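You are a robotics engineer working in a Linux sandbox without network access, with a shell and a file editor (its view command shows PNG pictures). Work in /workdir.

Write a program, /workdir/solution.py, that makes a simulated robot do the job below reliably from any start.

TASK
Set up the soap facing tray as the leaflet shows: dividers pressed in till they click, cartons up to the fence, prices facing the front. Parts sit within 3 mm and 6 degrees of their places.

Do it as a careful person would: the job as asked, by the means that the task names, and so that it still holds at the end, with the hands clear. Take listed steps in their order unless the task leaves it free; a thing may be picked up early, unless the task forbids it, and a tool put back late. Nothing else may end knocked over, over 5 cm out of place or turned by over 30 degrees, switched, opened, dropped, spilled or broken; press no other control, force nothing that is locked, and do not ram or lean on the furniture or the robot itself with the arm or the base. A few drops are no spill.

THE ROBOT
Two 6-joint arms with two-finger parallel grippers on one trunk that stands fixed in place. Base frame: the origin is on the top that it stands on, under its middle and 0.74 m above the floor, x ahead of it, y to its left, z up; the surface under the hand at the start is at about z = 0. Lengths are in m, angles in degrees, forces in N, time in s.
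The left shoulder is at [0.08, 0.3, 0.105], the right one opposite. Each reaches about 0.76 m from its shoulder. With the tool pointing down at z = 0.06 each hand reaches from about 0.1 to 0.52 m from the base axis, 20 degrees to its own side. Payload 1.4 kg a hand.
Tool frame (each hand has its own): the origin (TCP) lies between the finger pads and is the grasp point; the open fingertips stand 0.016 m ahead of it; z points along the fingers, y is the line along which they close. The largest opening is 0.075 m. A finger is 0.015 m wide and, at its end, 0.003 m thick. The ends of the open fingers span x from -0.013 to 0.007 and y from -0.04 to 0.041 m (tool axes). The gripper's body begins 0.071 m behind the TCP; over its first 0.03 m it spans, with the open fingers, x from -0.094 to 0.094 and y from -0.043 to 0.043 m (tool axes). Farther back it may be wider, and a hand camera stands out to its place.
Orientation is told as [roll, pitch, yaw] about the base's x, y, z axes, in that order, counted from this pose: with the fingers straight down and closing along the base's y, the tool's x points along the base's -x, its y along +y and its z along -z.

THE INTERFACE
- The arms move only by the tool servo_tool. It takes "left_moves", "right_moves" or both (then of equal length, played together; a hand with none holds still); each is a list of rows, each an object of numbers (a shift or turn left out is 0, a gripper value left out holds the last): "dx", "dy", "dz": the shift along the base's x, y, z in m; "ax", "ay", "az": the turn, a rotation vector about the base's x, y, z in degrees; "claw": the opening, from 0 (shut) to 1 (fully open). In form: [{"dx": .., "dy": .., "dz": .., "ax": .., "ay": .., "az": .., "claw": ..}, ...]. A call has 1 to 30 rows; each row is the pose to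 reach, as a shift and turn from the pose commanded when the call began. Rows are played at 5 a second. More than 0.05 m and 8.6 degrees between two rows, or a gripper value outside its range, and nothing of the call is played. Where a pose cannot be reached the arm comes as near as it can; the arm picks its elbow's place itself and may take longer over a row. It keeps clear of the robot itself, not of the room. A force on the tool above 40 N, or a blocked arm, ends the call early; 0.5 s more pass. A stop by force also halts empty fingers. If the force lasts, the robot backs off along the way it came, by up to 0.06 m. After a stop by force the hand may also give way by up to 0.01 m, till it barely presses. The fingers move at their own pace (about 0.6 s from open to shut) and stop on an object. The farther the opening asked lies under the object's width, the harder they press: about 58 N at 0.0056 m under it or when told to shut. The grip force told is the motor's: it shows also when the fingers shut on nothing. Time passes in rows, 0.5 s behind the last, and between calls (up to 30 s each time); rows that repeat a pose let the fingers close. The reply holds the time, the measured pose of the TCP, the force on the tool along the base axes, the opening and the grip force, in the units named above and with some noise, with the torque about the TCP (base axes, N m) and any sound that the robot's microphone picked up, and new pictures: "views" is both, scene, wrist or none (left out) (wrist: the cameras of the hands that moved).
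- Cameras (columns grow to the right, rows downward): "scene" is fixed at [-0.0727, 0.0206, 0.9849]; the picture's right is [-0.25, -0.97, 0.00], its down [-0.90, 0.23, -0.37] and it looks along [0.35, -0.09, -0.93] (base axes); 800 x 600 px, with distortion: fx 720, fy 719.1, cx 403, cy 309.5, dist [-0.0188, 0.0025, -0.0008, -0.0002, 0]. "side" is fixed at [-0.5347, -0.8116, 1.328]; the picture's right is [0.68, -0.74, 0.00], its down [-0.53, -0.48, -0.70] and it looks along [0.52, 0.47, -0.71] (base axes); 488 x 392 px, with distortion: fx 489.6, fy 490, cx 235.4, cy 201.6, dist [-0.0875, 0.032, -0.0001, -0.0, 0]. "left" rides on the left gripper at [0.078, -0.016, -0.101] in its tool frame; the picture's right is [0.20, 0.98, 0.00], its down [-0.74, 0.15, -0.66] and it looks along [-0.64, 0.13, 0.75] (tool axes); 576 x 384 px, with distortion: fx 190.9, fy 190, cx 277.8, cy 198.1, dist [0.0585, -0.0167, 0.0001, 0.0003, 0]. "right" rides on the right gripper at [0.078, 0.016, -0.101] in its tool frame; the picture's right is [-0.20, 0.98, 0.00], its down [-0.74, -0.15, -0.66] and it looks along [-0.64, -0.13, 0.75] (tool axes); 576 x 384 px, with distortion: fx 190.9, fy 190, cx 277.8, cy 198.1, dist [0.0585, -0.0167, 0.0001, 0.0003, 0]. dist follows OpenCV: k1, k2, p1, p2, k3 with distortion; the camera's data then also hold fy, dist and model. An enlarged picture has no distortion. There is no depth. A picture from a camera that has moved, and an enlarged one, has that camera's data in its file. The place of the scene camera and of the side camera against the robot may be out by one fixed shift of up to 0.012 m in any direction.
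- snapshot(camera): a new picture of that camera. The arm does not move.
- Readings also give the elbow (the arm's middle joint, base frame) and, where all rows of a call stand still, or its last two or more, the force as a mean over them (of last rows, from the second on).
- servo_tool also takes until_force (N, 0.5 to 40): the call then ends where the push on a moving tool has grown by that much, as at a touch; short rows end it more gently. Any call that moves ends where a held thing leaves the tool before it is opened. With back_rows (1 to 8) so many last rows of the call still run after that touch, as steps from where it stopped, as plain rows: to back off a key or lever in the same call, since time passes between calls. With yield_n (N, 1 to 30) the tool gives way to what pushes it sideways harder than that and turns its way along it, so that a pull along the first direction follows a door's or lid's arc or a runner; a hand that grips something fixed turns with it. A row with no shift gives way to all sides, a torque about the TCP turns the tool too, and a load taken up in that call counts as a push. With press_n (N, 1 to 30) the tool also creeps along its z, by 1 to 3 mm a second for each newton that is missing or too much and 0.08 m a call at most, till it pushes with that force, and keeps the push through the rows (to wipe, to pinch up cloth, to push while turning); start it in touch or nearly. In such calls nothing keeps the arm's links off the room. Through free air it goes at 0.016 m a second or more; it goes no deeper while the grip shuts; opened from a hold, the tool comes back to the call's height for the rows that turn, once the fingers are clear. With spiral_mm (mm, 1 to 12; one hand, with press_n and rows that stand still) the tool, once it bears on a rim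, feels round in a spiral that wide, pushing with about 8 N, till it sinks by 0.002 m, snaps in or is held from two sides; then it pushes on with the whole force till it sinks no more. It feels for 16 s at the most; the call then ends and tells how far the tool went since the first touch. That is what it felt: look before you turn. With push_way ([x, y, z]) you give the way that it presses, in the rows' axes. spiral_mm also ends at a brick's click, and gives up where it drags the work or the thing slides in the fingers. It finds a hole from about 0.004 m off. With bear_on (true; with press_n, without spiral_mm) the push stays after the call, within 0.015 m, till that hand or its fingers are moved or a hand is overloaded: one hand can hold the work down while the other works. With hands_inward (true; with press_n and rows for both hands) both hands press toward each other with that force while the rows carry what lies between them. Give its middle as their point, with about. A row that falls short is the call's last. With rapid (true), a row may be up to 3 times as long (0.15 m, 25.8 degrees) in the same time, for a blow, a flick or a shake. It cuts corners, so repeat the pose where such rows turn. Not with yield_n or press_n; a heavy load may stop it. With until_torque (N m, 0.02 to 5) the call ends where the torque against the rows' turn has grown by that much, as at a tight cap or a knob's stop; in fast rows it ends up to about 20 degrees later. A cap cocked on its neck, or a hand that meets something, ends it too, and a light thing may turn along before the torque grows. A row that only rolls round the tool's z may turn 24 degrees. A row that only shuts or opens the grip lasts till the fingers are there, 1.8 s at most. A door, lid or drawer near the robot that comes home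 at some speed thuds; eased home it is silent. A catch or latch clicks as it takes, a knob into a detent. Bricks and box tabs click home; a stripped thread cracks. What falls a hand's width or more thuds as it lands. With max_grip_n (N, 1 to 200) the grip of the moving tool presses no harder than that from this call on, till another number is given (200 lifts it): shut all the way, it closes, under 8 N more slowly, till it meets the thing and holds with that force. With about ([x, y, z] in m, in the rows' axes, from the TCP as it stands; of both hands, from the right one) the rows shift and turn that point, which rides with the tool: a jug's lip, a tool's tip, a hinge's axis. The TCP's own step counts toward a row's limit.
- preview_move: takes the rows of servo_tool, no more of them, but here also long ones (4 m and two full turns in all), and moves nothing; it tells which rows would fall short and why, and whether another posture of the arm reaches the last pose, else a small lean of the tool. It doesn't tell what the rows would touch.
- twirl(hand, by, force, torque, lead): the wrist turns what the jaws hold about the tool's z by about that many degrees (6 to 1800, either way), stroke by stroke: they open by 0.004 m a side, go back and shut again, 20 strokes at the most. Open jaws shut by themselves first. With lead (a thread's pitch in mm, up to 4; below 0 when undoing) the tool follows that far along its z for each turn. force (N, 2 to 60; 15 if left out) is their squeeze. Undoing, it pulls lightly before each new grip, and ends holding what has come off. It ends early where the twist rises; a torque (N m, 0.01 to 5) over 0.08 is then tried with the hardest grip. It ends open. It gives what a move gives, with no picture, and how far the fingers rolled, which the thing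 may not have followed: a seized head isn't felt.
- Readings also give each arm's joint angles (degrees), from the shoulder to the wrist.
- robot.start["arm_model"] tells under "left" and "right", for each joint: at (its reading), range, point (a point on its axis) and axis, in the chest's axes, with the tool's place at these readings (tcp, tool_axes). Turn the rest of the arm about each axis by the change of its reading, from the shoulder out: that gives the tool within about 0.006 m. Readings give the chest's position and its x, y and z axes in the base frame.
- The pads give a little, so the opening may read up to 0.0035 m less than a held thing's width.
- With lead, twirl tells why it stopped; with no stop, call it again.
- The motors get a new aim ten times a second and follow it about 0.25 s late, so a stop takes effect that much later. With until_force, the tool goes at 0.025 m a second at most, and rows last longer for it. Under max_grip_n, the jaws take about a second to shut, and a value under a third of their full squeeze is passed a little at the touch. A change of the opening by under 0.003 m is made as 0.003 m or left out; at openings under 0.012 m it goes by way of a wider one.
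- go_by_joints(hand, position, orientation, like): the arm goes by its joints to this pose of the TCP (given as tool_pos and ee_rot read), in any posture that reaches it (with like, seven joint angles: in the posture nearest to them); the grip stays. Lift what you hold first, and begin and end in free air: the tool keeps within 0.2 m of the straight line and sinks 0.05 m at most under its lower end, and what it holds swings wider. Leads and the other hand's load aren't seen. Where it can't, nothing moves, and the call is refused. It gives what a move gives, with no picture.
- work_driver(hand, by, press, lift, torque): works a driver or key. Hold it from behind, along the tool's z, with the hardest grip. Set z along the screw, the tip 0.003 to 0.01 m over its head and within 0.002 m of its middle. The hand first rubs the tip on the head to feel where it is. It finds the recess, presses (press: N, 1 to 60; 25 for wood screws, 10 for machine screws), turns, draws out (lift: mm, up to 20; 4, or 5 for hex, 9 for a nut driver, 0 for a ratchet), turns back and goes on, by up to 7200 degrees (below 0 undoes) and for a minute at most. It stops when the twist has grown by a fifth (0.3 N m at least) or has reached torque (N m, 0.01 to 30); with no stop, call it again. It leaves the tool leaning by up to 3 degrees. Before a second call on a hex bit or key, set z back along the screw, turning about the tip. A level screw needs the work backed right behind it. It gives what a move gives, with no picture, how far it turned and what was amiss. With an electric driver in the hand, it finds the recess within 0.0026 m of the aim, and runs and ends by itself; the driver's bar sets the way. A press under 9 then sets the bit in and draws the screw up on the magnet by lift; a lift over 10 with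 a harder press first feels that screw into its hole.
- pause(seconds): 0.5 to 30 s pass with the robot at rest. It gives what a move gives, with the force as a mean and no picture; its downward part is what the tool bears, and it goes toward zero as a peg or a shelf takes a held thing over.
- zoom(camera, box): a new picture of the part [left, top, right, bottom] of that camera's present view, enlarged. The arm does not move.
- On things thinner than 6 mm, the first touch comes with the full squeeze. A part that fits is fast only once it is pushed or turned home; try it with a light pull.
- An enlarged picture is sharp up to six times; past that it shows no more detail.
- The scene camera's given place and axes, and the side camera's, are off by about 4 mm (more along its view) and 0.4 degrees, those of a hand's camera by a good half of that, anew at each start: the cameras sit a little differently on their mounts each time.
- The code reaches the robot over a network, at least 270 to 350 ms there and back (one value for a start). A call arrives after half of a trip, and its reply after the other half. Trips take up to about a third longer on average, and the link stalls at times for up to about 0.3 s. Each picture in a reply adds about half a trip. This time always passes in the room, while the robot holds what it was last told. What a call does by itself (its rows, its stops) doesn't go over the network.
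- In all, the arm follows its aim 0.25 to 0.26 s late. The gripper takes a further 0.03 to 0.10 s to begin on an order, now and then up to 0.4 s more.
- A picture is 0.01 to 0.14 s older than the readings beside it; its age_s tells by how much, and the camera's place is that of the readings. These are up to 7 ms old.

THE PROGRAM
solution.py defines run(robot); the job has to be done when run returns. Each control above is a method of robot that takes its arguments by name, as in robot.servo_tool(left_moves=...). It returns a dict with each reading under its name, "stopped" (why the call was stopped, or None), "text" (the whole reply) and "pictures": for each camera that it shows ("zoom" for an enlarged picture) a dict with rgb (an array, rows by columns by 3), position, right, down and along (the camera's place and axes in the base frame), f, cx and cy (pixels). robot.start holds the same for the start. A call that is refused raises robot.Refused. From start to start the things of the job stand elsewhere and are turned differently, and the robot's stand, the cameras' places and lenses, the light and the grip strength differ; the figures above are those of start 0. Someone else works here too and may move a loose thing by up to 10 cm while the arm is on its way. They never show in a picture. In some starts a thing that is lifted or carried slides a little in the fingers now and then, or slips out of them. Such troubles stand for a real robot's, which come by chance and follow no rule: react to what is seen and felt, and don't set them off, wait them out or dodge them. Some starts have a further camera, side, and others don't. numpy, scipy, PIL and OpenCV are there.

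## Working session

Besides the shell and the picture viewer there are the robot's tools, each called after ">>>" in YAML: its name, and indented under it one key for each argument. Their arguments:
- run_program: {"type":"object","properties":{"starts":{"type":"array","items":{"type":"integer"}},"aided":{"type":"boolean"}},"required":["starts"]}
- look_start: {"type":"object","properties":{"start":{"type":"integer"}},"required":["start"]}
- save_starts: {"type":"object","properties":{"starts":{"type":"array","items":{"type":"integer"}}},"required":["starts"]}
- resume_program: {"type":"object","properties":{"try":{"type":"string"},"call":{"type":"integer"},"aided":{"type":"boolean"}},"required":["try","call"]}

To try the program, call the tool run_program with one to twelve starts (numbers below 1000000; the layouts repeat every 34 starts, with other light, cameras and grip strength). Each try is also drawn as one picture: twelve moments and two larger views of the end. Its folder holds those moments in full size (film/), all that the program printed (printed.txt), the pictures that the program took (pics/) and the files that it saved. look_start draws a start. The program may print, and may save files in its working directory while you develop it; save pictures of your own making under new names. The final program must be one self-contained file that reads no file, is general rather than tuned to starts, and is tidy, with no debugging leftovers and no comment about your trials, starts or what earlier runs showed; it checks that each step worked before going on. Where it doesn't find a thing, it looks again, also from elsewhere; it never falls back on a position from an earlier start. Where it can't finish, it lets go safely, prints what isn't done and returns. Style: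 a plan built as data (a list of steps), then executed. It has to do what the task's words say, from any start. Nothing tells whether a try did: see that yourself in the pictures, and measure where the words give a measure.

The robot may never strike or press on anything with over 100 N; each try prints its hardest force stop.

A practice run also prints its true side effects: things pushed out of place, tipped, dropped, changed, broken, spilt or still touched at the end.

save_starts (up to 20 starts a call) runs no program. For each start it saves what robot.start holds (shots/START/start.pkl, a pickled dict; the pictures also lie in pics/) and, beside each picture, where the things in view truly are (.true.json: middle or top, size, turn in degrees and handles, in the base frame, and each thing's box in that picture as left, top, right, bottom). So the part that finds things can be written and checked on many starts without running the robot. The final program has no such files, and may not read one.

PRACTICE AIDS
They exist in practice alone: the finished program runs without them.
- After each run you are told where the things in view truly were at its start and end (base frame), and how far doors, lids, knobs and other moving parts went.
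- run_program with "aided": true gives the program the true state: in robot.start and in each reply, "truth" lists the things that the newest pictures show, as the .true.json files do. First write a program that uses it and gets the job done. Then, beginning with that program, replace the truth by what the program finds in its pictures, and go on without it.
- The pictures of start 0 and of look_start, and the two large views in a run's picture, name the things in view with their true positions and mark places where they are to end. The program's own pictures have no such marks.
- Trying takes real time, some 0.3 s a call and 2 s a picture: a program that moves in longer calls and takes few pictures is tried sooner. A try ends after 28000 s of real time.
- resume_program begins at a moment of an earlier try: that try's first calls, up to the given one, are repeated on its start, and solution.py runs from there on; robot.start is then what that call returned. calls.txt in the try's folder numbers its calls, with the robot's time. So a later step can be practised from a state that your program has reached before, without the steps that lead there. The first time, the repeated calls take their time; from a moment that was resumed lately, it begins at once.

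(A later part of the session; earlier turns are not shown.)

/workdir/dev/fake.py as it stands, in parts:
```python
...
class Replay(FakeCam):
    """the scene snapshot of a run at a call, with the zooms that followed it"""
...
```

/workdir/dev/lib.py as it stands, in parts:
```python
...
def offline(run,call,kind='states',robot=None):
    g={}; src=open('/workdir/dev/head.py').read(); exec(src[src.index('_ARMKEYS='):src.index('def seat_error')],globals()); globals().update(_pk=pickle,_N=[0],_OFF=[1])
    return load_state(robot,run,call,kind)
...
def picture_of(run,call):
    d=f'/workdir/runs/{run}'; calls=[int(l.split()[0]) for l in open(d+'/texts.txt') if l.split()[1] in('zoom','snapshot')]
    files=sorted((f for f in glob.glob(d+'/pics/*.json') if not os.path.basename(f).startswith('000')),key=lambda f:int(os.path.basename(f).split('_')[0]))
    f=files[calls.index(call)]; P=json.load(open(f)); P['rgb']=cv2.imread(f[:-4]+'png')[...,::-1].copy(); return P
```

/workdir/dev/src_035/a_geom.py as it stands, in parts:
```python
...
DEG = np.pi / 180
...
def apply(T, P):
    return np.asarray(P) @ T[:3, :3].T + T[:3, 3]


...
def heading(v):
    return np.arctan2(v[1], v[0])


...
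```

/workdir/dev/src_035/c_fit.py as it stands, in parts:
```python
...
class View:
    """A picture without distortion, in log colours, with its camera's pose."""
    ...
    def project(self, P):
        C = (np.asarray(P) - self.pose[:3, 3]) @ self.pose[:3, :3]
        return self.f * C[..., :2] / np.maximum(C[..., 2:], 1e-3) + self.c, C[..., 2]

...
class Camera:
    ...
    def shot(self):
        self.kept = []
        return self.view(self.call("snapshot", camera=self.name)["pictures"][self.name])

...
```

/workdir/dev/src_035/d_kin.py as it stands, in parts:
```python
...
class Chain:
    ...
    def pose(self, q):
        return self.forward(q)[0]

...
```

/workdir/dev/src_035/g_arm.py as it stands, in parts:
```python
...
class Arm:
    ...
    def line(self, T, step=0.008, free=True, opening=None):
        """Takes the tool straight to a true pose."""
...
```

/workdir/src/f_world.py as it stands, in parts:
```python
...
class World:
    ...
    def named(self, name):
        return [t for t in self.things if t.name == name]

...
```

View /workdir/runs/037_start195/film.png

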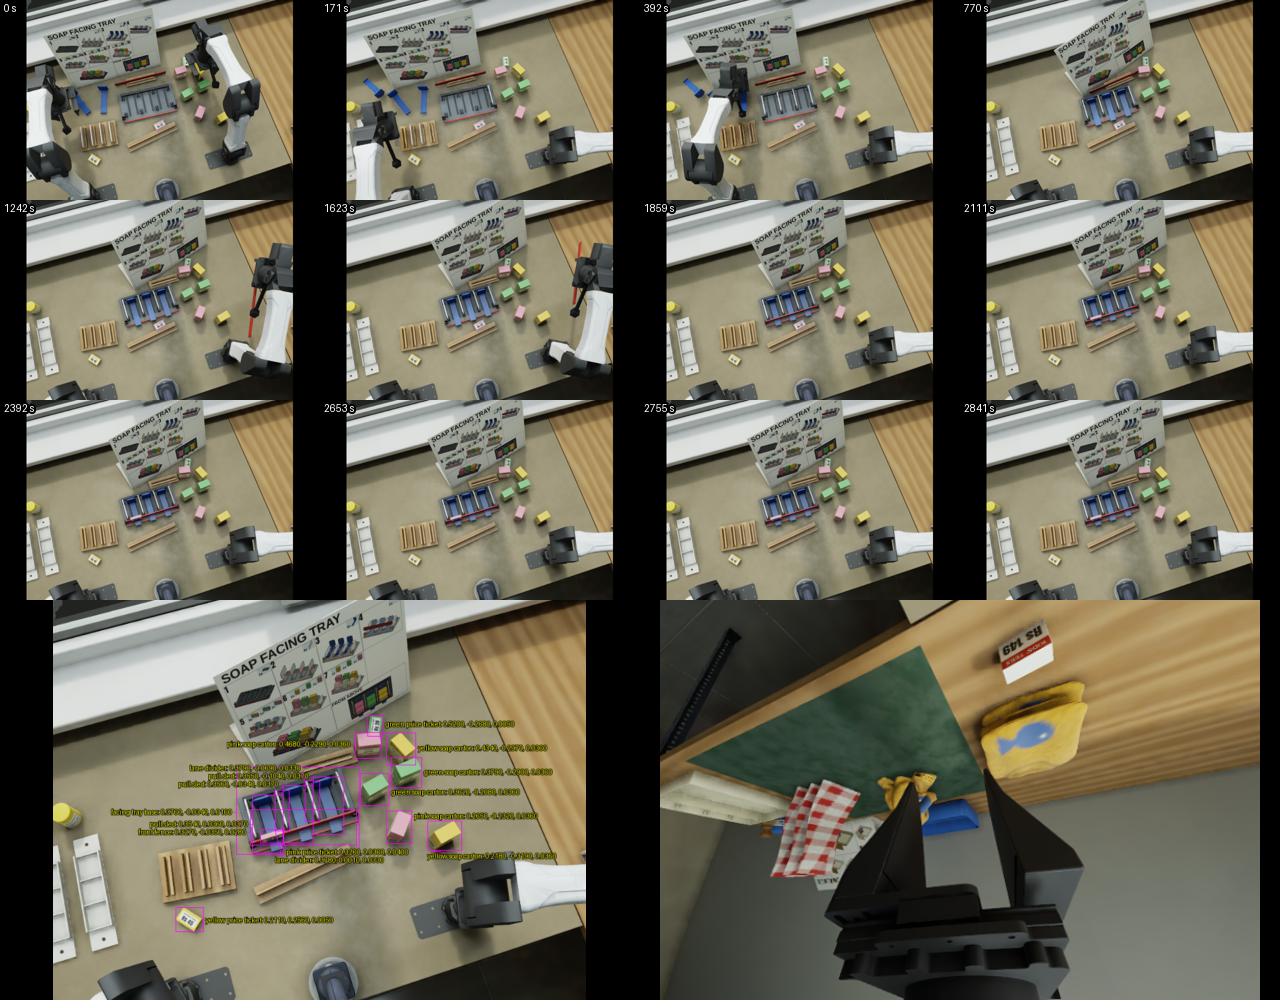

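```bash
cd /workdir; sed -n 255,300p runs/037_start195/trace.txt | cut -c1-200; awk '$1>=284 && $1<=304' runs/037_start195/texts.txt | cut -c1-330; ls runs/037_start195/film runs/037_start195/states | tr '\n' ' '
```

```text
[265]    trim True 1.18 [ 0.    0.    0.    0.   -0.42 -0.16] [ 45.7   35.07  73.47  47.13 108.22  37.61]
[266]    trim True 0.47 [0.   0.   0.   0.   0.   0.19] [ 45.72  35.02  73.55  47.2  107.96  37.55]
[267]    trim True 0.55 [ 0.    0.    0.    0.   -0.17 -0.32] [ 45.71  35.01  73.57  47.08 108.03  37.86]
[268]    trim True 0.67 [ 0.    0.    0.    0.   -0.19  0.06] [ 45.6   34.93  73.72  47.   107.84  37.59]
[269]    trim True 0.54 [ 0.    0.    0.    0.    0.   -0.19] [ 45.74  34.99  73.73  47.   107.94  37.82]
[270]    trim True 0.43 [0.   0.   0.   0.   0.   0.16] [ 45.7   34.94  73.79  46.96 107.88  37.51]
[271]    trim True 0.53 [0.   0.   0.   0.   0.   0.21] [ 45.68  34.94  73.79  46.95 107.87  37.5 ]
[272]    trim True 0.53 [0.   0.   0.   0.   0.   0.21] [ 45.68  34.94  73.79  46.95 107.87  37.5 ]
[273]    trim True 0.49 [ 0.    0.    0.    0.    0.   -0.16] [ 45.69  34.92  73.82  46.93 107.88  37.85]
[274] dropped 0 [-0.2  0.3  3.   1.6 16.4  3.9] [-1.7  2.3 -0.4]
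[277] pushed [-1.2  0.2  1.3  5.1 21.3  2.1] [ 0.9 -0.4 -1.6]
[278]    trim False 1.19 [ 0.    0.    0.   -0.18  0.23  0.  ] [ 45.79  35.7   74.11  46.93 107.86  37.85]
[279]    trim False 0.87 [ 0.    0.    0.    0.    0.   -0.33] [ 45.76  35.69  74.07  46.65 107.95  37.89]
[280]    trim False 0.42 [0. 0. 0. 0. 0. 0.] [ 45.75  35.65  74.14  46.59 107.91  37.61]
[280] slid [ -0.1  -1.2   1.4 -21.6   3.6   2.1] [  0.1   0.1   1.7 -16.6   2.1  -0.5]
[282] RESULT sled False [-0.   0.1  0.   0.   0.   0. ]
[287]    seated tray 0.85 0.2 [ 0. -0.  0.] 
[287]    seated sled 0.84 0.2 [ 0.  -0.1  0.3]  true [ 69.7 -22.2  37. ] tilt 0 est-true [-0.3  0.2  0. ]
[287]    seated sled 0.52 0.2 [-0.2 -0.2 -8. ]  true [  0.5 -21.   37. ] tilt 0 est-true [-0.3 -0.1 -0. ]
[287] lean [-0.1 -0.  -0.  -0.   0.   0.1] 0.1
[287] ===== ('sled', (-70, -21, 37)) 1 466
[287] route 2.7 sled [0.589 0.361 0.027] [('left', [[1.0, 0.0, 0.0], [0.0, -0.34, -0.94], [0.0, 0.06, 0.02]])] [ 0.13  -0.03   0.027]  
[289] look l OK sle:0.94/190 hand [-0.3  0.1  0.9 -0.2 -0.1  0.1] part [-0.1 -0.6 -0.   0.2 -0.1  0. ]  true [-409.9  169.7   27. ] tilt 0 est-true [-0.2  2.  -0. ]
[291] look l OK sle:0.98/182 hand [-0.7 -0.  -0.1 -0.1  0.1  0. ] part [0.7 0.  0.  0.1 0.1 0. ]  true [-409.9  169.7   27. ] tilt 0 est-true [-0.3  2.7 -0. ]
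[292]    trim False 0.65 [ 0.   -0.28  0.    0.    0.    0.34] [-3.98 40.9  60.94 60.53 98.04 26.61]
[293]    trim False 0.96 [ 0.    0.    0.    0.   -0.23  0.4 ] [-4.06 40.96 66.04 55.37 98.04 26.62]
[293] at grasp [ 0.4 -0.9 -0.9  0.4  0.4 -0.9]
[294] closed 0.0406 0.042
[298] STOPPED stopped in row 11 (left hand): the held thing left the tool; the commanded pose is now the measured one
[298] TROUBLE the left arm was stopped: stopped in row 11 (left hand): the held thing left the tool; the commanded pose is now the measured one
[305]    seated tray 0.84 0.2 [-11.2  -2.6  77.4] 
[305]    review stand 0.12 218 [-0.8  0.3]
[306]    seated stand 0.07 0.2 [-5.2 -1.9  5. ] 
[306]    inspect stand 0.08 0.2 [-13.3   1.3  11.2] 
[306] FORGET stand
[306]    seated sled 0.82 0.2 [ 0.3 -0.1  0.2]  true [ 69.8 -21.5  37. ] tilt 0 est-true [-0.3 -0.2 -0. ]
[306]    seated sled 0.6 0.2 [ 1.1  0.5 -7.8]  true [ -0.1 -20.   37. ] tilt 0 est-true [-0.2 -0.  -0. ]
[306]    review pink carton 0.49 115 [ 0.7 -1.8]
[307] stand [1.31 1.42 1.42]
[308]    flips sled 0.02 [0.63] [0.65]
[308]    flips sled 0.02 [0.93] [0.95]
[308]    flips sled 0.02 [0.82] [0.84]
[308]    flips sled 0.02 [0.71] [0.73]
[308]    flips sled 0.02 [0.81] [0.83]
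[308] astray blue (213, 323) 0.15 [684, 627, 600, 548] [(0.9, 'sled', [399.0, 189.0, 17.0], [-1.0, 0.1, -0.0]), (0.78, 'sled', [396.0, 187.0, 27.0], [-1.0, 0.1, -0.0]), (0.73, 'sled', [395.0, 186.0, 3
[308] ===== ('sled', (-70, -21, 37)) 2 511
284 servo_tool {'left_moves': 30} time_s: 530.5 | left_tool_pos: [0.1401, 0.59, 0.2435] | left_ee_rot: [-0.4, -29.6, 82.5] | left_contact_force: [1.9, 3.9, 4.2] | left_torque: [0.09, -0.02, 0.03] | left_gripper_width: 0.0486 | left_grip_force: 0.1 | left_joint angles: [-73.5, -6.0, 0.0, 84.7, 71.9, 94.1, 7.9] | left_elbow: [0.05
285 servo_tool {'left_moves': 7} time_s: 532.8 | left_tool_pos: [-0.0053, 0.5403, 0.2531] | left_ee_rot: [0.0, -30.6, 105.0] | left_contact_force: [0.2, 3.1, 1.9] | left_torque: [0.04, 0.02, 0.07] | left_gripper_width: 0.0486 | left_grip_force: 0.2 | left_joint angles: [-105.3, -16.5, 0.0, 90.7, 75.1, 89.8, -0.2] | left_elbow: [
286 snapshot {'camera': 'scene'} taken
287 zoom {'camera': 'scene', 'box': [249, 224, 478, 395]} 3.49 times; it has an f, cx and cy of its own
288 servo_tool {'left_moves': 27} time_s: 541.5 | left_tool_pos: [0.5402, 0.3353, 0.1218] | left_ee_rot: [-1.6, -19.4, 32.4] | left_contact_force: [-7.5, -0.3, -3.6] | left_torque: [-0.03, 0.03, -0.05] | left_gripper_width: 0.0598 | left_grip_force: 0.2 | left_joint angles: [-3.9, 43.3, 0.0, 45.1, 73.5, 97.7, 27.0] | left_elbow:
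289 zoom {'camera': 'left', 'box': [156, 26, 418, 201]} 2.25 times; it has an f, cx and cy of its own
290 servo_tool {'left_moves': 5} time_s: 543.9 | left_tool_pos: [0.5387, 0.3364, 0.0786] | left_ee_rot: [-0.9, -19.0, 32.1] | left_contact_force: [7.4, 0.2, 2.0] | left_torque: [-0.06, 0.05, -0.02] | left_gripper_width: 0.0598 | left_grip_force: 0.1 | left_joint angles: [-3.9, 41.2, 0.0, 58.6, 62.8, 98.0, 26.8] | left_elbow: [0.
291 zoom {'camera': 'left', 'box': [150, 53, 412, 228]} 2.23 times; it has an f, cx and cy of its own
292 servo_tool {'left_moves': 2} time_s: 545.7 | left_tool_pos: [0.5392, 0.3371, 0.0712] | left_ee_rot: [-1.0, -19.3, 32.0] | left_contact_force: [7.6, 0.9, 1.0] | left_torque: [-0.09, 0.04, 0.03] | left_gripper_width: 0.0598 | left_grip_force: 0.0 | left_joint angles: [-4.0, 40.9, 0.0, 61.0, 60.5, 98.0, 26.5] | left_elbow: [0.2
293 servo_tool {'left_moves': 6} time_s: 547.8 | left_tool_pos: [0.5391, 0.3378, 0.0483] | left_ee_rot: [-1.0, -19.3, 32.1] | left_contact_force: [0.6, 0.7, 1.1] | left_torque: [-0.03, 0.03, -0.03] | left_gripper_width: 0.0598 | left_grip_force: 0.1 | left_joint angles: [-4.1, 40.9, 0.0, 66.2, 55.3, 98.0, 26.6] | left_elbow: [0.
294 servo_tool {'left_moves': 2, 'max_grip_n': 200} time_s: 549.7 | left_tool_pos: [0.5391, 0.3373, 0.0482] | left_ee_rot: [-1.0, -19.3, 32.0] | left_contact_force: [-3.8, -0.4, 1.1] | left_mean force: [-3.69, 0.08, 0.93] | left_torque: [-0.05, -0.04, -0.01] | left_gripper_width: 0.0406 | left_grip_force: 51.3 | left_joint angle
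295 servo_tool {'left_moves': 7} time_s: 552.0 | left_tool_pos: [0.5381, 0.3365, 0.0757] | left_ee_rot: [-0.9, -19.0, 31.9] | left_contact_force: [-7.0, -0.6, -2.2] | left_torque: [-0.02, -0.07, -0.04] | left_gripper_width: 0.0406 | left_grip_force: 52.0 | left_joint angles: [-3.9, 40.9, 0.0, 59.9, 61.9, 98.0, 26.6] | left_elbow
296 servo_tool {'left_moves': 6} time_s: 554.1 | left_tool_pos: [0.5366, 0.3367, 0.1534] | left_ee_rot: [-3.7, -23.8, 32.9] | left_contact_force: [0.7, 0.1, -2.2] | left_torque: [0.0, -0.07, 0.01] | left_gripper_width: 0.0406 | left_grip_force: 51.9 | left_joint angles: [-4.0, 37.4, 0.0, 48.8, 71.0, 97.9, 26.5] | left_elbow: [0.
297 servo_tool {'left_moves': 15} time_s: 558.0 | left_tool_pos: [0.3805, 0.1548, 0.1719] | left_ee_rot: [-0.2, -11.4, -37.7] | left_contact_force: [8.6, 9.1, 0.3] | left_torque: [0.22, -0.35, 1.01] | left_gripper_width: 0.041 | left_grip_force: 51.6 | left_joint angles: [24.6, 18.3, 0.0, 71.6, 79.0, 87.2, -12.8] | left_elbow: [
298 servo_tool {'left_moves': 21} time_s: 561.1 | left_tool_pos: [0.295, 0.0657, 0.1654] | left_ee_rot: [-2.6, -13.5, -93.2] | left_contact_force: [-1.6, 0.4, -1.2] | left_torque: [0.01, -0.11, 0.08] | left_gripper_width: 0.0 | left_grip_force: 40.4 | left_joint angles: [44.6, 13.9, 0.0, 78.5, 80.5, 78.1, -48.2] | left_elbow: [0
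299 servo_tool {'left_moves': 1} time_s: 562.2 | left_tool_pos: [0.2956, 0.0653, 0.1654] | left_ee_rot: [-2.4, -13.5, -93.4] | left_contact_force: [-0.1, 0.8, -0.2] | left_torque: [0.02, 0.02, 0.02] | left_gripper_width: 0.0 | left_grip_force: 40.7 | left_joint angles: [44.6, 13.9, 0.0, 78.5, 80.3, 78.3, -48.3] | left_elbow: [0.
300 servo_tool {'left_moves': 2, 'max_grip_n': 200} time_s: 563.8 | left_tool_pos: [0.2964, 0.0648, 0.1656] | left_ee_rot: [-2.2, -13.7, -93.3] | left_contact_force: [0.3, 0.5, -0.5] | left_mean force: [0.11, 0.34, -0.45] | left_torque: [-0.01, 0.0, 0.02] | left_gripper_width: 0.0518 | left_grip_force: 0.0 | left_joint angles: [
301 go_by_joints {'hand': 'left', 'position': [0.2964024779472256, 0.06481271659012233, 0.16558299924889544], 'orientation': [-2.202429497437024, -13.697924674931766, -93.30002312432896], 'like': [44.576760331964074, 13.952559345966945, 0.0, 78.49967119369603, 80.08182851867647, 78.27326943040165, -48.218016719885846]} time_s: 5
302 servo_tool {'left_moves': 30} time_s: 571.8 | left_tool_pos: [0.0257, 0.5521, 0.2498] | left_ee_rot: [1.0, -29.7, 94.3] | left_contact_force: [0.7, 3.0, 4.8] | left_torque: [-0.12, 0.0, -0.03] | left_gripper_width: 0.0518 | left_grip_force: 0.1 | left_joint angles: [-97.7, -15.0, 0.0, 90.3, 75.0, 89.3, -3.0] | left_elbow: [0
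303 servo_tool {'left_moves': 3} time_s: 573.2 | left_tool_pos: [-0.0041, 0.5414, 0.2523] | left_ee_rot: [0.4, -30.9, 104.2] | left_contact_force: [0.1, 2.6, 3.1] | left_torque: [-0.05, -0.02, -0.05] | left_gripper_width: 0.0518 | left_grip_force: 0.0 | left_joint angles: [-104.7, -16.8, 0.0, 91.3, 74.5, 90.1, -0.4] | left_elbow
304 snapshot {'camera': 'scene'} taken
runs/037_start195/film: 00_0s.png 01_171s.png 02_392s.png 03_770s.png 04_1242s.png 05_1623s.png 06_1859s.png 07_2111s.png 08_2392s.png 09_2653s.png 10_2755s.png 11_2841s.png  runs/037_start195/states: 1029.pkl 1079.pkl 1099.pkl 1110.pkl 1113.pkl 1136.pkl 1161.pkl 117.pkl 1185.pkl 1202.pkl 1215.pkl 1237.pkl 1247.pkl 1269.pkl 1284.pkl 1306.pkl 1328.pkl 1342.pkl 1364.pkl 1379.pkl 1389.pkl 1411.pkl 153.pkl 193.pkl 247.pkl 287.pkl 308.pkl 346.pkl 36.pkl 391.pkl 426.pkl 450.pkl 487.pkl 515.pkl 560.pkl 605.pkl 628.pkl 655.pkl 68.pkl 680.pkl 722.pkl 749.pkl 771.pkl 792.pkl 872.pkl 997.pkl start.pkl 
```

```bash
cd /workdir; cat src/h_room.py; grep -n "leaflet\|SHEET" src/b_models.py
```

```text
# ---------------------------------------------------------------- room to move

def skin(solids, spacing):
    """Points all over the solids' faces, their corners among them."""
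    points = []
    for s in solids:
        for triangle in s.corners[ConvexHull(s.corners).simplices]:
            n = int(2 * np.linalg.norm(triangle - np.roll(triangle, 1, 0), axis=1).max() / spacing) + 1
            points.append(np.array([(i, j, n - i - j) for i in range(n + 1) for j in range(n + 1 - i)]) @ triangle / n)
    points = np.vstack(points)
    return np.vstack([s.corners for s in solids] + [points[np.unique(np.floor(points / spacing), axis=0, return_index=True)[1]]])


@lru_cache(maxsize=None)
def hand_skin(sign, opening_mm):
    """Points on the hand, and the room that each needs: the farther from the fingertips, the more."""
    solids = hand_shape(sign, opening_mm).solids
    points = np.vstack([skin(solids[k:6:3], s * MM) for k, s in enumerate((4.5, 8, 12))] + [skin(solids[6:], 22 * MM)])
    return points, 0.05 * np.hypot(points[:, 0], points[:, 2] - 0.016) - 0.3 * MM


@lru_cache(maxsize=None)
def part_skin(name):
    return skin(SHAPES[name].solids, 9 * MM)


def clearances(points, things, limit):
    """How far each point is from the nearest thing (somewhat less off its corners), up to the limit."""
    flat = points.reshape(-1, 3)
    x, y, z = np.ascontiguousarray(flat.T)
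    lo, hi = np.array([x.min(), y.min(), z.min()]), np.array([x.max(), y.max(), z.max()])
    nearest = np.full(len(flat), limit)
    for thing in things:
        corners = thing.corners
        a, b = corners.min(0) - limit, corners.max(0) + limit
        if (a > hi).any() or (b < lo).any():
            continue
        near = np.flatnonzero((z < b[2]) & (x > a[0]) & (x < b[0]) & (y > a[1]) & (y < b[1]))
        local = np.ascontiguousarray(apply(inv(thing.pose), flat[near]).T)
        for s in thing.shape.solids if len(near) else ():
            a, b = s.corners.min(0) - limit, s.corners.max(0) + limit
            some = np.flatnonzero((local[0] > a[0]) & (local[0] < b[0]) & (local[1] > a[1]) & (local[1] < b[1]) & (local[2] < b[2]))
            away = (s.planes[:, :3] @ local[:, some] + s.planes[:, 3:]).max(0)
            nearest[near[some]] = np.minimum(nearest[near[some]], away)
    return nearest.reshape(points.shape[:-1])


def placed(poses, points):
    """The points at each of the poses."""
    return points @ poses[..., :3, :3].swapaxes(-1, -2) + poses[..., None, :3, 3]


def slack(poses, points, need, things, limit=0.02, table=True):
    """For each pose: the least room that the points have beyond their need."""
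    if not poses.size:
        return np.zeros(poses.shape[:-2])
    points = placed(poses, points)
    room = clearances(points, things, limit + need.max())
    if table:
        room = np.minimum(room, points[..., 2] + 6 * MM - np.minimum(5 * need, 6 * MM).clip(0))
    return np.minimum((room - need).min(-1), limit)


def own_room(arm, q, points):
    """For each posture: how much farther the hand's points are from its own shoulder and upper arm than the robot
    insists on."""
    tool, joints, _ = arm.chain.forward(q)
    points, shoulder = placed(tool, points), joints[..., 1, None, :]
    rooms = []
    for end, least in ((shoulder * (1, 1, 0), 0.048), (joints[..., 2, None, :], 0.037)):
        link = end - shoulder
        along = (((points - shoulder) * link).sum(-1, keepdims=True) / (link ** 2).sum(-1, keepdims=True)).clip(0, 1)
        rooms.append(np.linalg.norm(points - shoulder - along * link, axis=-1).min(-1) - least)
    return np.minimum(*rooms)


FIXTURES = [Thing("fixtures", np.eye(4), Shape([s])) for s in (
    link_solid(0.01 * Z, Z, 0.055), box(770, 900, -900, 900, 0, 600, "unknown"),
    *(link_solid(np.array([0.06, y, 0]), np.array([0.06, y, 0.11]), 0.052) for y in (-0.3, 0.3)))]


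class Mover:
    """Finds ways through free air for one hand, with its load, among things."""

    HIGH, WIDE = 0.105, 0.015
    RANDOM = np.random.default_rng(0)

    def __init__(self, arm, things, opening, load=None, grip=None):
        self.arm, self.things = arm, things + FIXTURES
        self.points, self.need = hand_skin(arm.sign, round(opening / MM))
        self.bulk = self.points[self.points[:, 2] < -0.04]
        if load:
            held = apply(grip, part_skin(load.name))
            self.points, self.need = np.vstack([self.points, held]), np.r_[self.need, np.full(len(held), 2 * MM)]
        self.tall = [t for t in things if t.name in ("leaflet", "hand", "arm")] + FIXTURES[:2]

    def room(self, q):
        """The least room that the hand, its load and the forearm have at each posture."""
        _, joints, _ = self.arm.chain.forward(q)
        forearm = joints[:, 2, None] + np.linspace(0.3, 1, 5)[:, None] * (joints[:, 3] - joints[:, 2])[:, None]
        hand = slack(self.arm.offset.pose(q), self.points, self.need, self.things, self.WIDE)
        return np.min([hand, clearances(forearm, self.tall, 0.08).min(1) - 0.055, own_room(self.arm, q, self.bulk) + 0.006], axis=0)

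    def is_clear(self, *postures, spare=1.5 * MM):
        """Whether the way by these postures is free. Near its ends it may be as narrow as they are."""
        path = [postures[0]]
        for q in postures[1:]:
            path += list(np.linspace(path[-1], q, 3 + int(np.abs(q - path[-1]).max() / (3 * DEG)))[1:])
        path = np.array(path)
        along = np.r_[0, np.cumsum(np.linalg.norm(np.diff(self.arm.chain.pose(path)[:, :3, 3], axis=0), axis=1))]
        ends = self.room(path[[0, -1]]) - spare
        wanted = np.minimum((ends + 0.1 * (np.c_[along, along[-1] - along] - 0.02).clip(0)).min(1), 0.8 * self.WIDE - spare)
        return all((self.room(path[k::4]) >= wanted[k::4]).all() for k in (2, 0, 1, 3) if k < len(path))

    def raised(self, q, spare=1.5 * MM):
        """A posture over this one that is high enough to travel from, and has a free way to it; or None."""
        T = self.arm.offset.pose(q)
        out = unit((T[:3, 3] - self.arm.chain.points[0]) * (1, 1, 0))
        options = sorted((lean / 12 + abs(back) / 0.025, lean, back) for lean in range(0, 61, 6) for back in (0, 0.025, 0.05, 0.1, -0.04))
        poses = np.array([moved(T, np.r_[-back * out, cross(out, Z) * lean * DEG]) for _, lean, back in options])
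        poses[:, 2, 3] += np.maximum(self.HIGH - placed(poses, self.points)[..., 2].min(1), 0)
        postures, margin = self.arm.joints(poses)
        fair = postures[margin > 2 * DEG][:12]
        roomy = fair[self.room(fair) > 0.008] if len(fair) else ()
        return next((p for p in roomy if self.is_clear(q, p, spare=spare)), None)

    def way_out(self, q):
        """Of the postures near a tight place, the highest and roomiest one that has a way no narrower than the place
        itself."""
        T = self.arm.offset.pose(q)
        poses = np.array([moved(T, d + (0, 0, 0.03, 0, 0, 0)) for d in self.RANDOM.normal(size=(150, 6)) * np.repeat((0.025, 0.12), 3)])
        postures, margin = self.arm.joints(poses)
        lowest = placed(poses, self.points)[..., 2].min(1).clip(max=self.HIGH)
        worth = lowest + 5 * self.room(postures) - (margin < 2 * DEG)
        least = min(self.room(q[None])[0], 4 * MM) - MM
        for p in postures[np.argsort(-worth)[:(worth > -0.5).sum() // 2]]:
            if self.room(np.linspace(q, p, 12)).min() > least:
                return p
        raise Trouble(f"the {self.arm.side} hand finds no way up")

    def way(self, start, end):
        """Postures that lead from one high posture to another."""
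        spread = np.array([0.15, 0.3, 0.25, 0.3, 0.25, 0.4]) * np.linspace(0.3, 1.6, 90)[:, None]
        for spare in (1.5 * MM, 5 * MM):
            if self.is_clear(start, end, spare=spare):
                return [end]
            for shares in ((0.5,), (0.15, 0.85)):
                detours = spread * (self.RANDOM.normal(size=(90, 6)) - (0, 0.7, 0, 0, 0, 0))
                vias = start + np.multiply.outer(shares, end - start)[None] + detours[:, None]
                vias = np.clip(vias, self.arm.chain.least + 0.05, self.arm.chain.most - 0.05)
                for via in vias[self.room(vias.reshape(-1, 6)).reshape(90, -1).min(1) >= self.WIDE - spare]:
                    if self.is_clear(start, *via, end, spare=spare):
                        return [*via, end]
        raise Trouble(f"the {self.arm.side} arm finds no free way")
65:def leaflet_shape():
78:SHEETS = [Shape([prism([(0, 0), (130, 266), (131, 266), (1, 0)], 0, -218, 218, paint)]) for paint in ("white", "sheet", "plate")]
80:    "tray": tray_shape(), "leaflet": leaflet_shape(),
```

```bash
cd /workdir/dev; export OMP_NUM_THREADS=1; sed -n 60,80p ../src/b_models.py; cat > t_195.py <<'EOF'
from fake import *
R=Replay('037_start195',286); J=offline('037_start195',287,robot=R)
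v=J.scene.shot(); L=J.world.named('leaflet')[0]; print(L.place,heading(L.pose[:3,0])/DEG)
im=cv2.resize(v.rgb[...,::-1],None,fx=1.5,fy=1.5)
for s in L.shape.solids:
    uv=(v.project(apply(L.pose,s.corners))[0]*1.5).astype(int)
    for a in uv:
        for b in uv: cv2.line(im,tuple(a),tuple(b),(0,0,255),1)
v2=View(picture_of('037_start195',304)); im2=cv2.resize(v2.rgb[...,::-1],None,fx=1.5,fy=1.5)
cv2.imwrite('../v/b.png',np.vstack([im[:620,:1000],im2[:620,:1000]]))
EOF
python t_195.py x y; head -8 ../runs/037_start195/trace.txt
```

```text
    return Shape([box(-25, 25, -15, 15, -36, 36, paint), band(-9.1, 14.6, "label"), band(-20.7, -18.1, "label"), band(-18.1, -13.1, "unknown"),
                  box(-25.05, 25.05, -12.25, 12.25, -15.5, -13.3, "label"), box(-25.05, 25.05, -14, 14, -34.5, -15.5, "unknown", False)])


def leaflet_shape():
    """The leaning sheet on its foot, with the coloured blocks of its lowest drawings."""
    def patch(x0, x1, h0, h1, paint, proud):
        return prism([(h * 0.44 + d, h * 0.9) for h in (h0, h1) for d in (-proud, 2)], 0, x0, x1, paint)

    solids = [prism([(0, 0), (130, 266), (210, 0)], 0, -218, 218, "unknown"), patch(47, 166, 56, 73, "black", 0.5)]
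    for k, paint in enumerate(("red", "green", "yellow")):
        solids.append(patch(62 + 33 * k, 84 + 33 * k, 22, 52, paint, 0.5))
        solids.append(patch(-142 + 30 * k, -120 + 30 * k, 50 - 8 * k, 72 - 8 * k, paint, 0.5))
    return Shape(solids)


RACK_SLOTS = (-60, -20, 20, 60)
SHEETS = [Shape([prism([(0, 0), (130, 266), (131, 266), (1, 0)], 0, -218, 218, paint)]) for paint in ("white", "sheet", "plate")]
SHAPES = {
    "tray": tray_shape(), "leaflet": leaflet_shape(),
[ 0.57  0.06 -0.  ] -90.1183010964105
[2] mount left 0.62 [-2.4  0.4  2.3  5.3 -6.  -1.2]
[5] mount right 0.6 [ 0.  -0.8  0.5 -4.8 -4.6  2. ]
[7] leaflet 0.88 [74.  7. 57.]
[8] tray [1.8 1.4]
[9] stand [1.7  1.66]
[10] rack [1.46]
[11] rail [1.27]
[11] blue [('sled', 1.6), ('sled', 1.6), ('sled', 1.6), ('sled', 1.6)]
```

View /workdir/v/b.png

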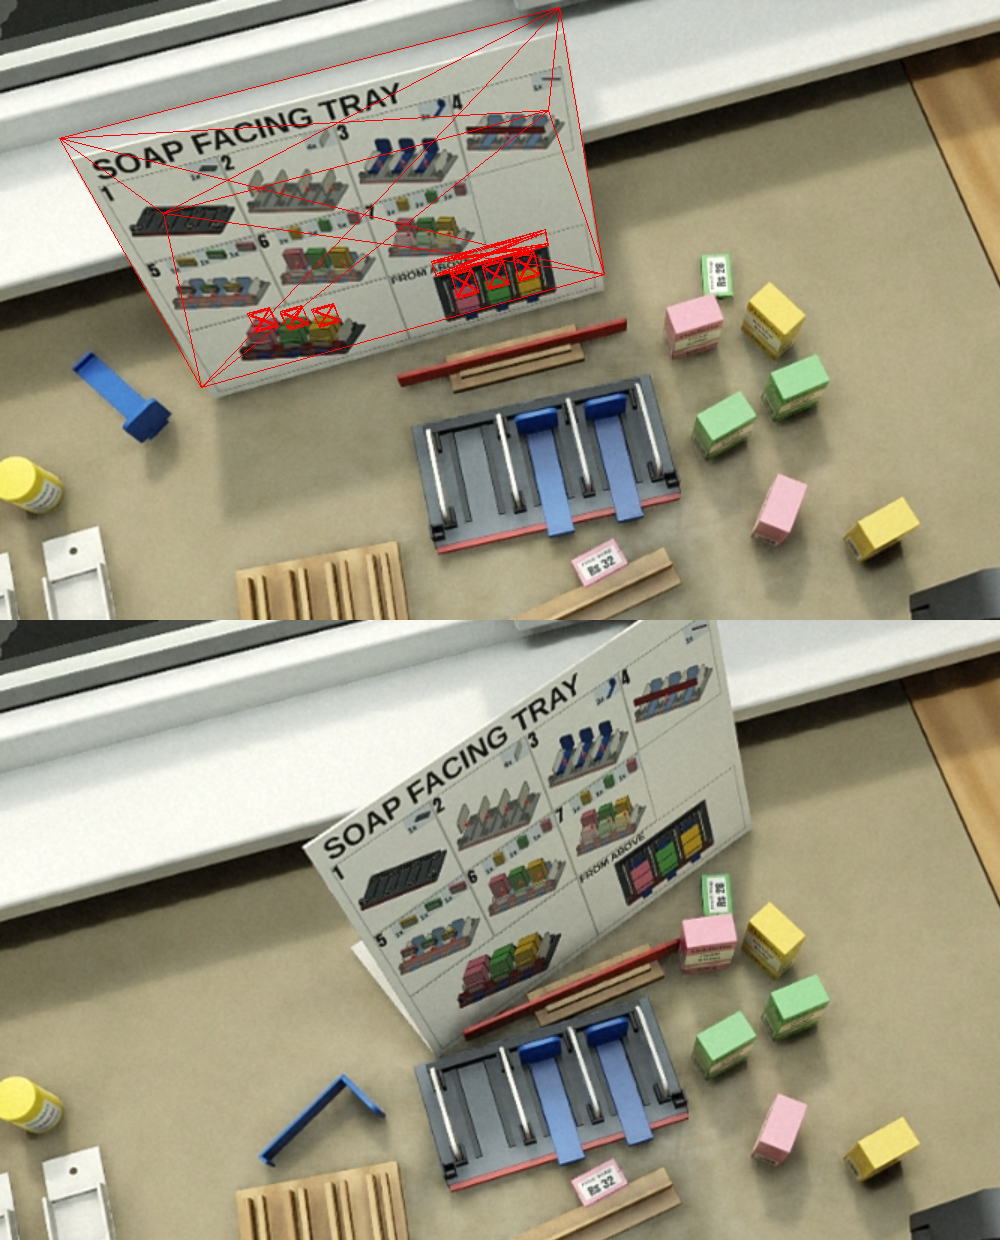

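```bash
cd /workdir/dev; export OMP_NUM_THREADS=1; grep -h "level\|leaflet" ../runs/037_start195/trace.txt | head -4; sed -n '/^class Freedom/,$p' ../src/c_fit.py | head -150
```

```text
[7] leaflet 0.88 [74.  7. 57.]
[18] level [-0.  -0.   1.   2.3 -3.7  0. ]
[18] level [-0.   0.  -0.   0.1  0.   0. ]
class Freedom:
    """Lets things or views move together: the spreads (or covariance) of three shifts and three turns in a frame."""

    def __init__(self, members, where, spread):
        self.members, self.where = list(members), where
        spread = np.asarray(spread, float)
        self.spread = np.linalg.cholesky(spread + 1e-13 * np.eye(6)) if spread.ndim == 2 else np.diag(spread + 1e-7)
        self.value = np.zeros(6)

    @property
    def change(self):
        return self.spread @ self.value

    def motion(self):
        return self.where @ frame(rot(self.change[3:]), self.change[:3]) @ inv(self.where)

    def columns(self, edges, things):
        sign = np.array([t in self.members for t in things], float)[edges.who] - (edges.view in self.members)
        g, R = edges.pull() * sign[:, None], self.where[:3, :3]
        return np.c_[g @ R, cross(edges.P - apply(self.where, self.change[:3]), g) @ R] @ self.spread


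class Fit:
    """Moves the freedoms (inner ones first) until the chosen things' edges lie on those in the views.

    With hops, it searches that many times more, each time from near the best so far."""

    def __init__(self, views, things, chosen, freedoms, tries=0, pitch=4.0, reach=None, hops=0):
        self.views, self.things, self.chosen, self.freedoms = views, things, chosen, freedoms
        self.before = {member: member.pose for f in freedoms for member in f.members}
        self.rng = np.random.default_rng(0)
        self.found, self.count, self.score, self.cover = {}, {}, 0.0, np.eye(6 * len(freedoms))
        if not self.expect(pitch * 1.5):
            return
        reach = reach or int(np.clip(2.6 * np.percentile(np.linalg.norm(self.J, axis=1), 85) + 1, 4, 45))
        self.measure(reach)
        self.settle(self.search(tries, reach))
        best = self.score, self.value
        for _ in range(hops):
            self.place(best[1] + self.rng.normal(size=len(best[1])))
            if self.expect(pitch * 1.5):
                self.measure(reach)
                self.settle(self.search(tries, reach))
                best = max(best, (self.score, self.value), key=lambda result: result[0])
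            self.place(best[1])
        for last, r in enumerate((min(reach, 5), 3)):
            if not self.expect(pitch):
                return
            self.measure(r)
            self.settle(self.value, widths=(1.2, 0.8) if last else (2.0, 1.3, 1.0))
        self.judge()

    @property
    def value(self):
        return np.concatenate([f.value for f in self.freedoms])

    def expect(self, pitch):
        """Lists the edge points that should show; tells whether there are enough."""
        self.edges = [e for e in (Edges(v, self.things, self.chosen, pitch) for v in self.views) if len(e.P)]
        if sum(len(e.P) for e in self.edges) < 8:
            return False
        self.J = np.vstack([np.hstack([f.columns(e, self.things) for f in self.freedoms]) for e in self.edges])
        return True

    def measure(self, reach):
        """Finds the likeliest steps within so many pixels of each edge point."""
        profiles = [e.profile(reach + 1) for e in self.edges]
        match, slope = (np.vstack(v) for v in zip(*profiles))
        self.trust = np.concatenate([e.trust for e in self.edges])
        self.who = np.concatenate([e.who for e in self.edges])
        self.firsts = np.flatnonzero(np.concatenate([e.first for e in self.edges]))
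        self.firmness = np.concatenate([1 / (0.3 ** 2 + (0.15 * MM * e.view.f / e.z[e.first]) ** 2) for e in self.edges])
        size = np.concatenate([e.size for e in self.edges])
        mid = match[:, 1:-1]
        peak = (mid >= match[:, :-2]) & (mid > match[:, 2:])
        strength = mid / np.minimum(0.04 + 0.12 * size, 0.2)[:, None]
        standing = 0.5 + 0.5 * mid / (mid.max(1, keepdims=True) + 1e-6)
        self.weight = np.where(peak, strength ** 3 / (1 + strength ** 3), 0) * standing
        steep = (slope[:, 1:-1] > slope[:, :-2] * 0.7) & (slope[:, 1:-1] > slope[:, 2:] * 0.7)
        slope = np.where(steep, 1, 0)[..., None] * np.stack([slope[:, :-2], slope[:, 1:-1], slope[:, 2:]], -1)
        bend = np.maximum(2 * slope[..., 1] - slope[..., 0] - slope[..., 2], 1e-6)
        self.spot = np.arange(-reach, reach + 1) + np.clip(0.5 * (slope[..., 2] - slope[..., 0]) / bend, -0.9, 0.9)
        best = np.argsort(-self.weight, axis=1)[:, :max(3, reach // 3)]
        self.peaks = np.take_along_axis(self.spot, best, 1), np.take_along_axis(self.weight, best, 1)

    def improve(self, value, start, width):
        """One step towards the edges that lie within about `width` pixels; gives the new value and its score.

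        The points of one edge share an error, so a long edge counts for little more than a short one."""
        spot, weight = self.peaks
        off = spot - (self.J @ (value - start))[:, None]
        near = weight * np.exp(-0.5 * (off / width) ** 2)
        total = near.sum(1)
        gain = self.trust * total / (total + 0.15) / (1.2 * width) ** 2
        rows = np.c_[self.J, (near * off).sum(1) / (total + 1e-9)]
        sums = np.add.reduceat(rows * gain[:, None], self.firsts)
        shared = sums / (self.firmness + np.add.reduceat(gain, self.firsts))[:, None]
        normal = rows.T @ (rows * gain[:, None]) - sums.T @ shared
        self.cover = normal[:-1, :-1] + np.eye(len(value))
        step = np.linalg.solve(self.cover, normal[:-1, -1] - value)
        self.near = near.max(1)
        return value + step, float(self.trust @ self.near) - 1.0 * float(value @ value)

    def search(self, tries, reach):
        """Starts from several places within the spreads, and keeps the one that ends best."""
        start = self.value
        seeds = [start]
        if tries:
            draws = self.rng.normal(size=(60 * tries, len(start)))
            rows = self.rng.permutation(len(self.J))[:300]
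            blur = max(1.5, reach / 7)
            spot, weight = (v[rows] for v in self.peaks)
            grid = np.arange(-reach, reach + 1)
            table = (weight[..., None] * np.exp(-0.5 * ((spot[..., None] - grid) / blur) ** 2)).max(1)
            table = np.pad(table * self.trust[rows, None], ((0, 0), (1, 1)))
            cells = np.clip(np.rint(draws @ self.J[rows].T).astype(int) + reach + 1, 0, 2 * reach + 2)
            seeds += list(start + draws[np.argsort(-table[np.arange(len(rows)), cells].sum(1))[:tries]])
        results = []
        for k, value in enumerate(seeds):
            width = reach / 2.5 if k == 0 else max(2.5, reach / 5)
            while width > 1.3:
                value, score = self.improve(value, start, width)
                width *= 0.8
            for _ in range(2):
                value, score = self.improve(value, start, 1.3)
            results.append((score, k, value))
        if tries:
            value = start
            for width in (2.0, 1.6, 1.3, 1.3):
                value, score = self.improve(value, start, width)
            results.append((score, -1, value))
        return max(results, key=lambda r: r[0])[2]

    def settle(self, value, widths=(1.3,)):
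        start = self.value
        for width in widths:
            for _ in range(2):
                value, self.score = self.improve(value, start, width)
        self.place(value)

    def place(self, value):
        self.undo()
        for k, f in enumerate(self.freedoms):
            f.value = value[6 * k:6 * k + 6]
            for member in f.members:
                member.pose = f.motion() @ member.pose

    def undo(self):
        for member, pose in self.before.items():
            member.pose = pose
```

```bash
cd /workdir; grep -n "=====\|route\|TROUBLE\|FORGET\|STOPPED\|astray\|RESTORE\|slot" runs/037_start199/trace.txt | cut -c1-220 | sed -n 9,75p
```

```text
156:[169] ===== ('sled', (70, -21, 37)) 1 319
157:[169] route 1.2 sled [0.442 0.26  0.027] [('left', [[-1.0, -0.0, -0.0], [0.0, 0.5, -0.87], [0.0, 0.05, 0.02]])] last  
164:[178] STOPPED stopped in row 6 (left hand): the held thing left the tool; the commanded pose is now the measured one
165:[178] TROUBLE the left arm was stopped: stopped in row 6 (left hand): the held thing left the tool; the commanded pose is now the measured one
174:[184] astray blue (203, 220) 0.38 [1574, 1533, 1525, 1491] [(0.96, 'sled', [484.0, 236.0, 25.0], [-0.0, 0.0, 1.0]), (0.91, 'sled', [483.0, 236.0, 26.0], [-0.0, 0.0, 1.0]), (0.89, 'sled', [483.0, 236.0, 26.0], [-0.0, 
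175:[184] ===== ('sled', (70, -21, 37)) 2 344
176:[184] route 1.6 sled [0.483 0.236 0.027] [('left', [[0.0, 1.0, 0.0], [0.5, 0.0, -0.87], [-0.0, 0.05, 0.02]])] last  
218:[225] ===== ('sled', (0, -21, 37)) 1 403
219:[225] route 0.7 sled [0.471 0.189 0.027] [('left', [[-1.0, -0.0, -0.0], [0.0, 0.34, -0.94], [0.0, 0.05, 0.02]])] last  
253:[259] ===== ('sled', (-70, -21, 37)) 1 459
254:[259] route 0.9 sled [0.563 0.352 0.027] [('left', [[0.0, 1.0, 0.0], [0.17, 0.0, -0.98], [-0.0, 0.05, 0.02]])] last  
295:[299] ===== ('sled', (-70, -21, 37)) 2 528
296:[299] route 0.7 sled [0.365 0.067 0.037] [('left', [[0.0, 1.0, 0.0], [0.17, 0.0, -0.98], [-0.0, 0.05, 0.02]])] last in place 
314:[318] ===== ('fence', (0, -49.4, 27.5)) 1 558
315:[318] route 1.4 fence [ 0.513 -0.017  0.023] [('left', [[0.0, 1.0, 0.0], [0.5, 0.0, -0.87], [-0.07, 0.0, 0.02]])] last  
358:[359] ===== ('pink ticket', (-70, -49.4, 40)) 1 627
359:[359] route 3.0 pink ticket [0.296 0.098 0.005] [('right', [[1.0, 0.0, 0.0], [0.0, 0.94, -0.34], [0.0, -0.01, 0.01]]), ('left', [[0.0, 1.0, 0.0], [0.34, 0.0, -0.94], [-0.0, 0.0, 0.02]])] last  
412:[412] ===== ('sled', (-70, -21, 37)) 3 740
413:[412] route 0.7 sled [0.353 0.074 0.037] [('left', [[-1.0, -0.0, -0.0], [0.0, 0.17, -0.98], [0.0, 0.05, 0.02]])] last  
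425:[426] TROUBLE the left camera does not show the sled and the tray as expected
428:[435] FORGET tray
432:[436] FORGET stand
437:[438] slot rack 0.28 [-0.5 -2.  -0.9 33.9 -2.2 -2.9]
439:[438] slot rack 0.31 [ -0.3  -0.1  -0.1  41.6   2.8 -18.7]
441:[438] slot rack 0.58 [  1.1   0.4   0.5 -15.  -77.8 -17.5]
443:[438] slot rack 0.7 [-0.2  2.1  0.4  9.2 11.   1.4]
448:[439] astray blue (261, 253) 0.34 [1113, 1087, 1070, 985] [(0.46, 'sled', [416.0, 142.0, 50.0], [0.2, -0.5, -0.9]), (0.37, 'sled', [431.0, 151.0, 25.0], [0.0, 0.0, -1.0]), (0.34, 'sled', [432.0, 156.0, 44.0], [-0.1, 
450:[440] astray blue (243, 213) 0.34 [2424] [(-0.47, 'sled', [372.0, 117.0, 296.0], [-0.2, 0.1, 1.0])]
459:[441] astray blue (304, 237) 0.34 [794, 761, 755, 754] [(0.47, 'sled', [387.0, 65.0, 64.0], [0.1, -0.9, -0.3]), (0.42, 'sled', [413.0, 74.0, 56.0], [-0.0, -1.0, -0.1]), (0.35, 'sled', [374.0, 60.0, 59.0], [-0.1, -0.6
468:[444] astray blue (276, 196) 0.18 [3100, 3075, 3064, 3060] [(-0.37, 'sled', [374.0, 69.0, 291.0], [-0.8, 0.4, -0.5]), (-0.52, 'sled', [364.0, 93.0, 280.0], [0.3, 0.5, -0.8]), (-0.53, 'sled', [368.0, 90.0, 303.0], [0.
477:[447] astray blue (74, 325) 0.09 [5316, 5279, 5206, 5179] [(-0.57, 'sled', [230.0, 302.0, 308.0], [0.5, 0.9, -0.0]), (-0.59, 'sled', [230.0, 306.0, 303.0], [0.4, 0.9, -0.3]), (-0.61, 'sled', [220.0, 291.0, 317.0], [-
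479:[448] astray white (116, 388) 0.17 [4769] [(-0.66, 'divider', [178.0, 288.0, 258.0], [1.0, 0.0, -0.1])]
480:[448] astray white (308, 209) 0.04 [] []
481:[448] astray white (185, 242) 0.03 [] []
482:[448] astray white (223, 226) 0.03 [] []
483:[448] astray white (271, 210) 0.02 [] []
485:[449] astray red (271, 222) 0.45 [5540] [(-0.59, 'fence', [372.0, 79.0, 268.0], [0.0, 1.0, 0.0])]
494:[453] astray red (223, 243) 0.44 [3017, 2900, 2863, 2794] [(0.65, 'fence', [408.0, 165.0, 84.0], [-0.7, 0.4, -0.6]), (0.6, 'fence', [420.0, 166.0, 60.0], [0.4, 0.9, -0.1]), (0.55, 'fence', [425.0, 187.0, 43.0], [0.3,
503:[453] astray pink (298, 209) 0.54 [350, 337, 330, 319] [(0.35, 'ticket', [461.0, 74.0, 20.0], [0.3, 0.2, 0.9]), (0.23, 'ticket', [462.0, 69.0, 25.0], [0.7, -0.6, 0.4]), (0.21, 'ticket', [461.0, 69.0, 23.0], [-0.6, -0
512:[453] astray pink (288, 264) 0.31 [232, 232, 225, 220] [(0.61, 'ticket', [372.0, 99.0, 18.0], [-0.1, 0.4, 0.9]), (0.59, 'ticket', [369.0, 101.0, 25.0], [-0.4, 0.4, 0.8]), (0.58, 'ticket', [371.0, 105.0, 18.0], [0.1, 
513:[453] ===== ('divider', (105, 3.4, 33)) 2 849
516:[459] route 1.6 sled [0.287 0.173 0.17 ] [('left', [[-1.0, 0.0, 0.0], [0.0, 0.16, -0.99], [0.0, 0.05, 0.02]])] [0.13  0.09  0.027]  
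527:[475] ===== ('sled', (-70, -21, 37)) 4 897
528:[475] route 2.8 sled [0.131 0.086 0.027] [('left', [[-1.0, -0.0, -0.0], [0.0, 0.0, -1.0], [0.0, 0.05, 0.02]])] [ 0.13  -0.045  0.027]  
545:[501] ===== ('sled', (-70, -21, 37)) 5 942
546:[501] route 1.1 sled [ 0.131 -0.046  0.027] [('left', [[1.0, 0.0, 0.0], [0.0, -0.5, -0.87], [0.0, 0.06, 0.02]])] last  
557:[515] TROUBLE the left camera does not show the sled and the tray as expected
563:[518] ===== ('sled', (-70, -21, 37)) 6 977
564:[518] route 1.9 sled [0.328 0.441 0.223] [('left', [[1.0, 0.0, 0.0], [0.0, -0.5, -0.86], [0.0, 0.06, 0.02]])] last  
569:[521] TROUBLE the left camera does not show the sled and the tray as expected
575:[524] ===== ('sled', (-70, -21, 37)) 7 990
576:[524] route 3.1 sled [0.33  0.443 0.223] [('left', [[1.0, 0.0, 0.0], [0.0, -0.5, -0.86], [0.0, 0.06, 0.02]])] last  
581:[527] TROUBLE the left camera does not show the sled and the tray as expected
587:[530] ===== ('sled', (-70, -21, 37)) 8 1008
588:[530] route 3.0 sled [0.331 0.444 0.224] [('left', [[1.0, 0.0, 0.0], [0.0, -0.5, -0.86], [0.0, 0.06, 0.02]])] [ 0.385 -0.03   0.027]  
600:[546] ===== ('sled', (-70, -21, 37)) 9 1037
601:[546] route 1.2 sled [ 0.391 -0.029  0.027] [('left', [[-0.0, -1.0, -0.0], [-0.5, 0.0, -0.87], [0.0, 0.05, 0.02]])] last  
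612:[560] TROUBLE the left camera does not show the sled and the tray as expected
618:[563] ===== ('sled', (-70, -21, 37)) 10 1071
619:[563] route 1.6 sled [0.25  0.463 0.226] [('left', [[0.0, -1.0, 0.0], [-0.5, 0.0, -0.87], [0.0, 0.05, 0.02]])] last  
624:[566] TROUBLE the left camera does not show the sled and the tray as expected
630:[569] ===== ('sled', (-70, -21, 37)) 11 1082
631:[569] route 2.8 sled [0.251 0.464 0.226] [('left', [[0.0, -1.0, 0.0], [-0.5, 0.0, -0.87], [0.0, 0.05, 0.02]])] last  
636:[572] TROUBLE the left camera does not show the sled and the tray as expected
642:[575] ===== ('sled', (-70, -21, 37)) 12 1099
643:[575] route 4.0 sled [0.25  0.461 0.226] [('left', [[0.0, -1.0, 0.0], [-0.5, 0.0, -0.87], [0.0, 0.05, 0.02]])] last  
648:[578] TROUBLE the left camera does not show the sled and the tray as expected
```

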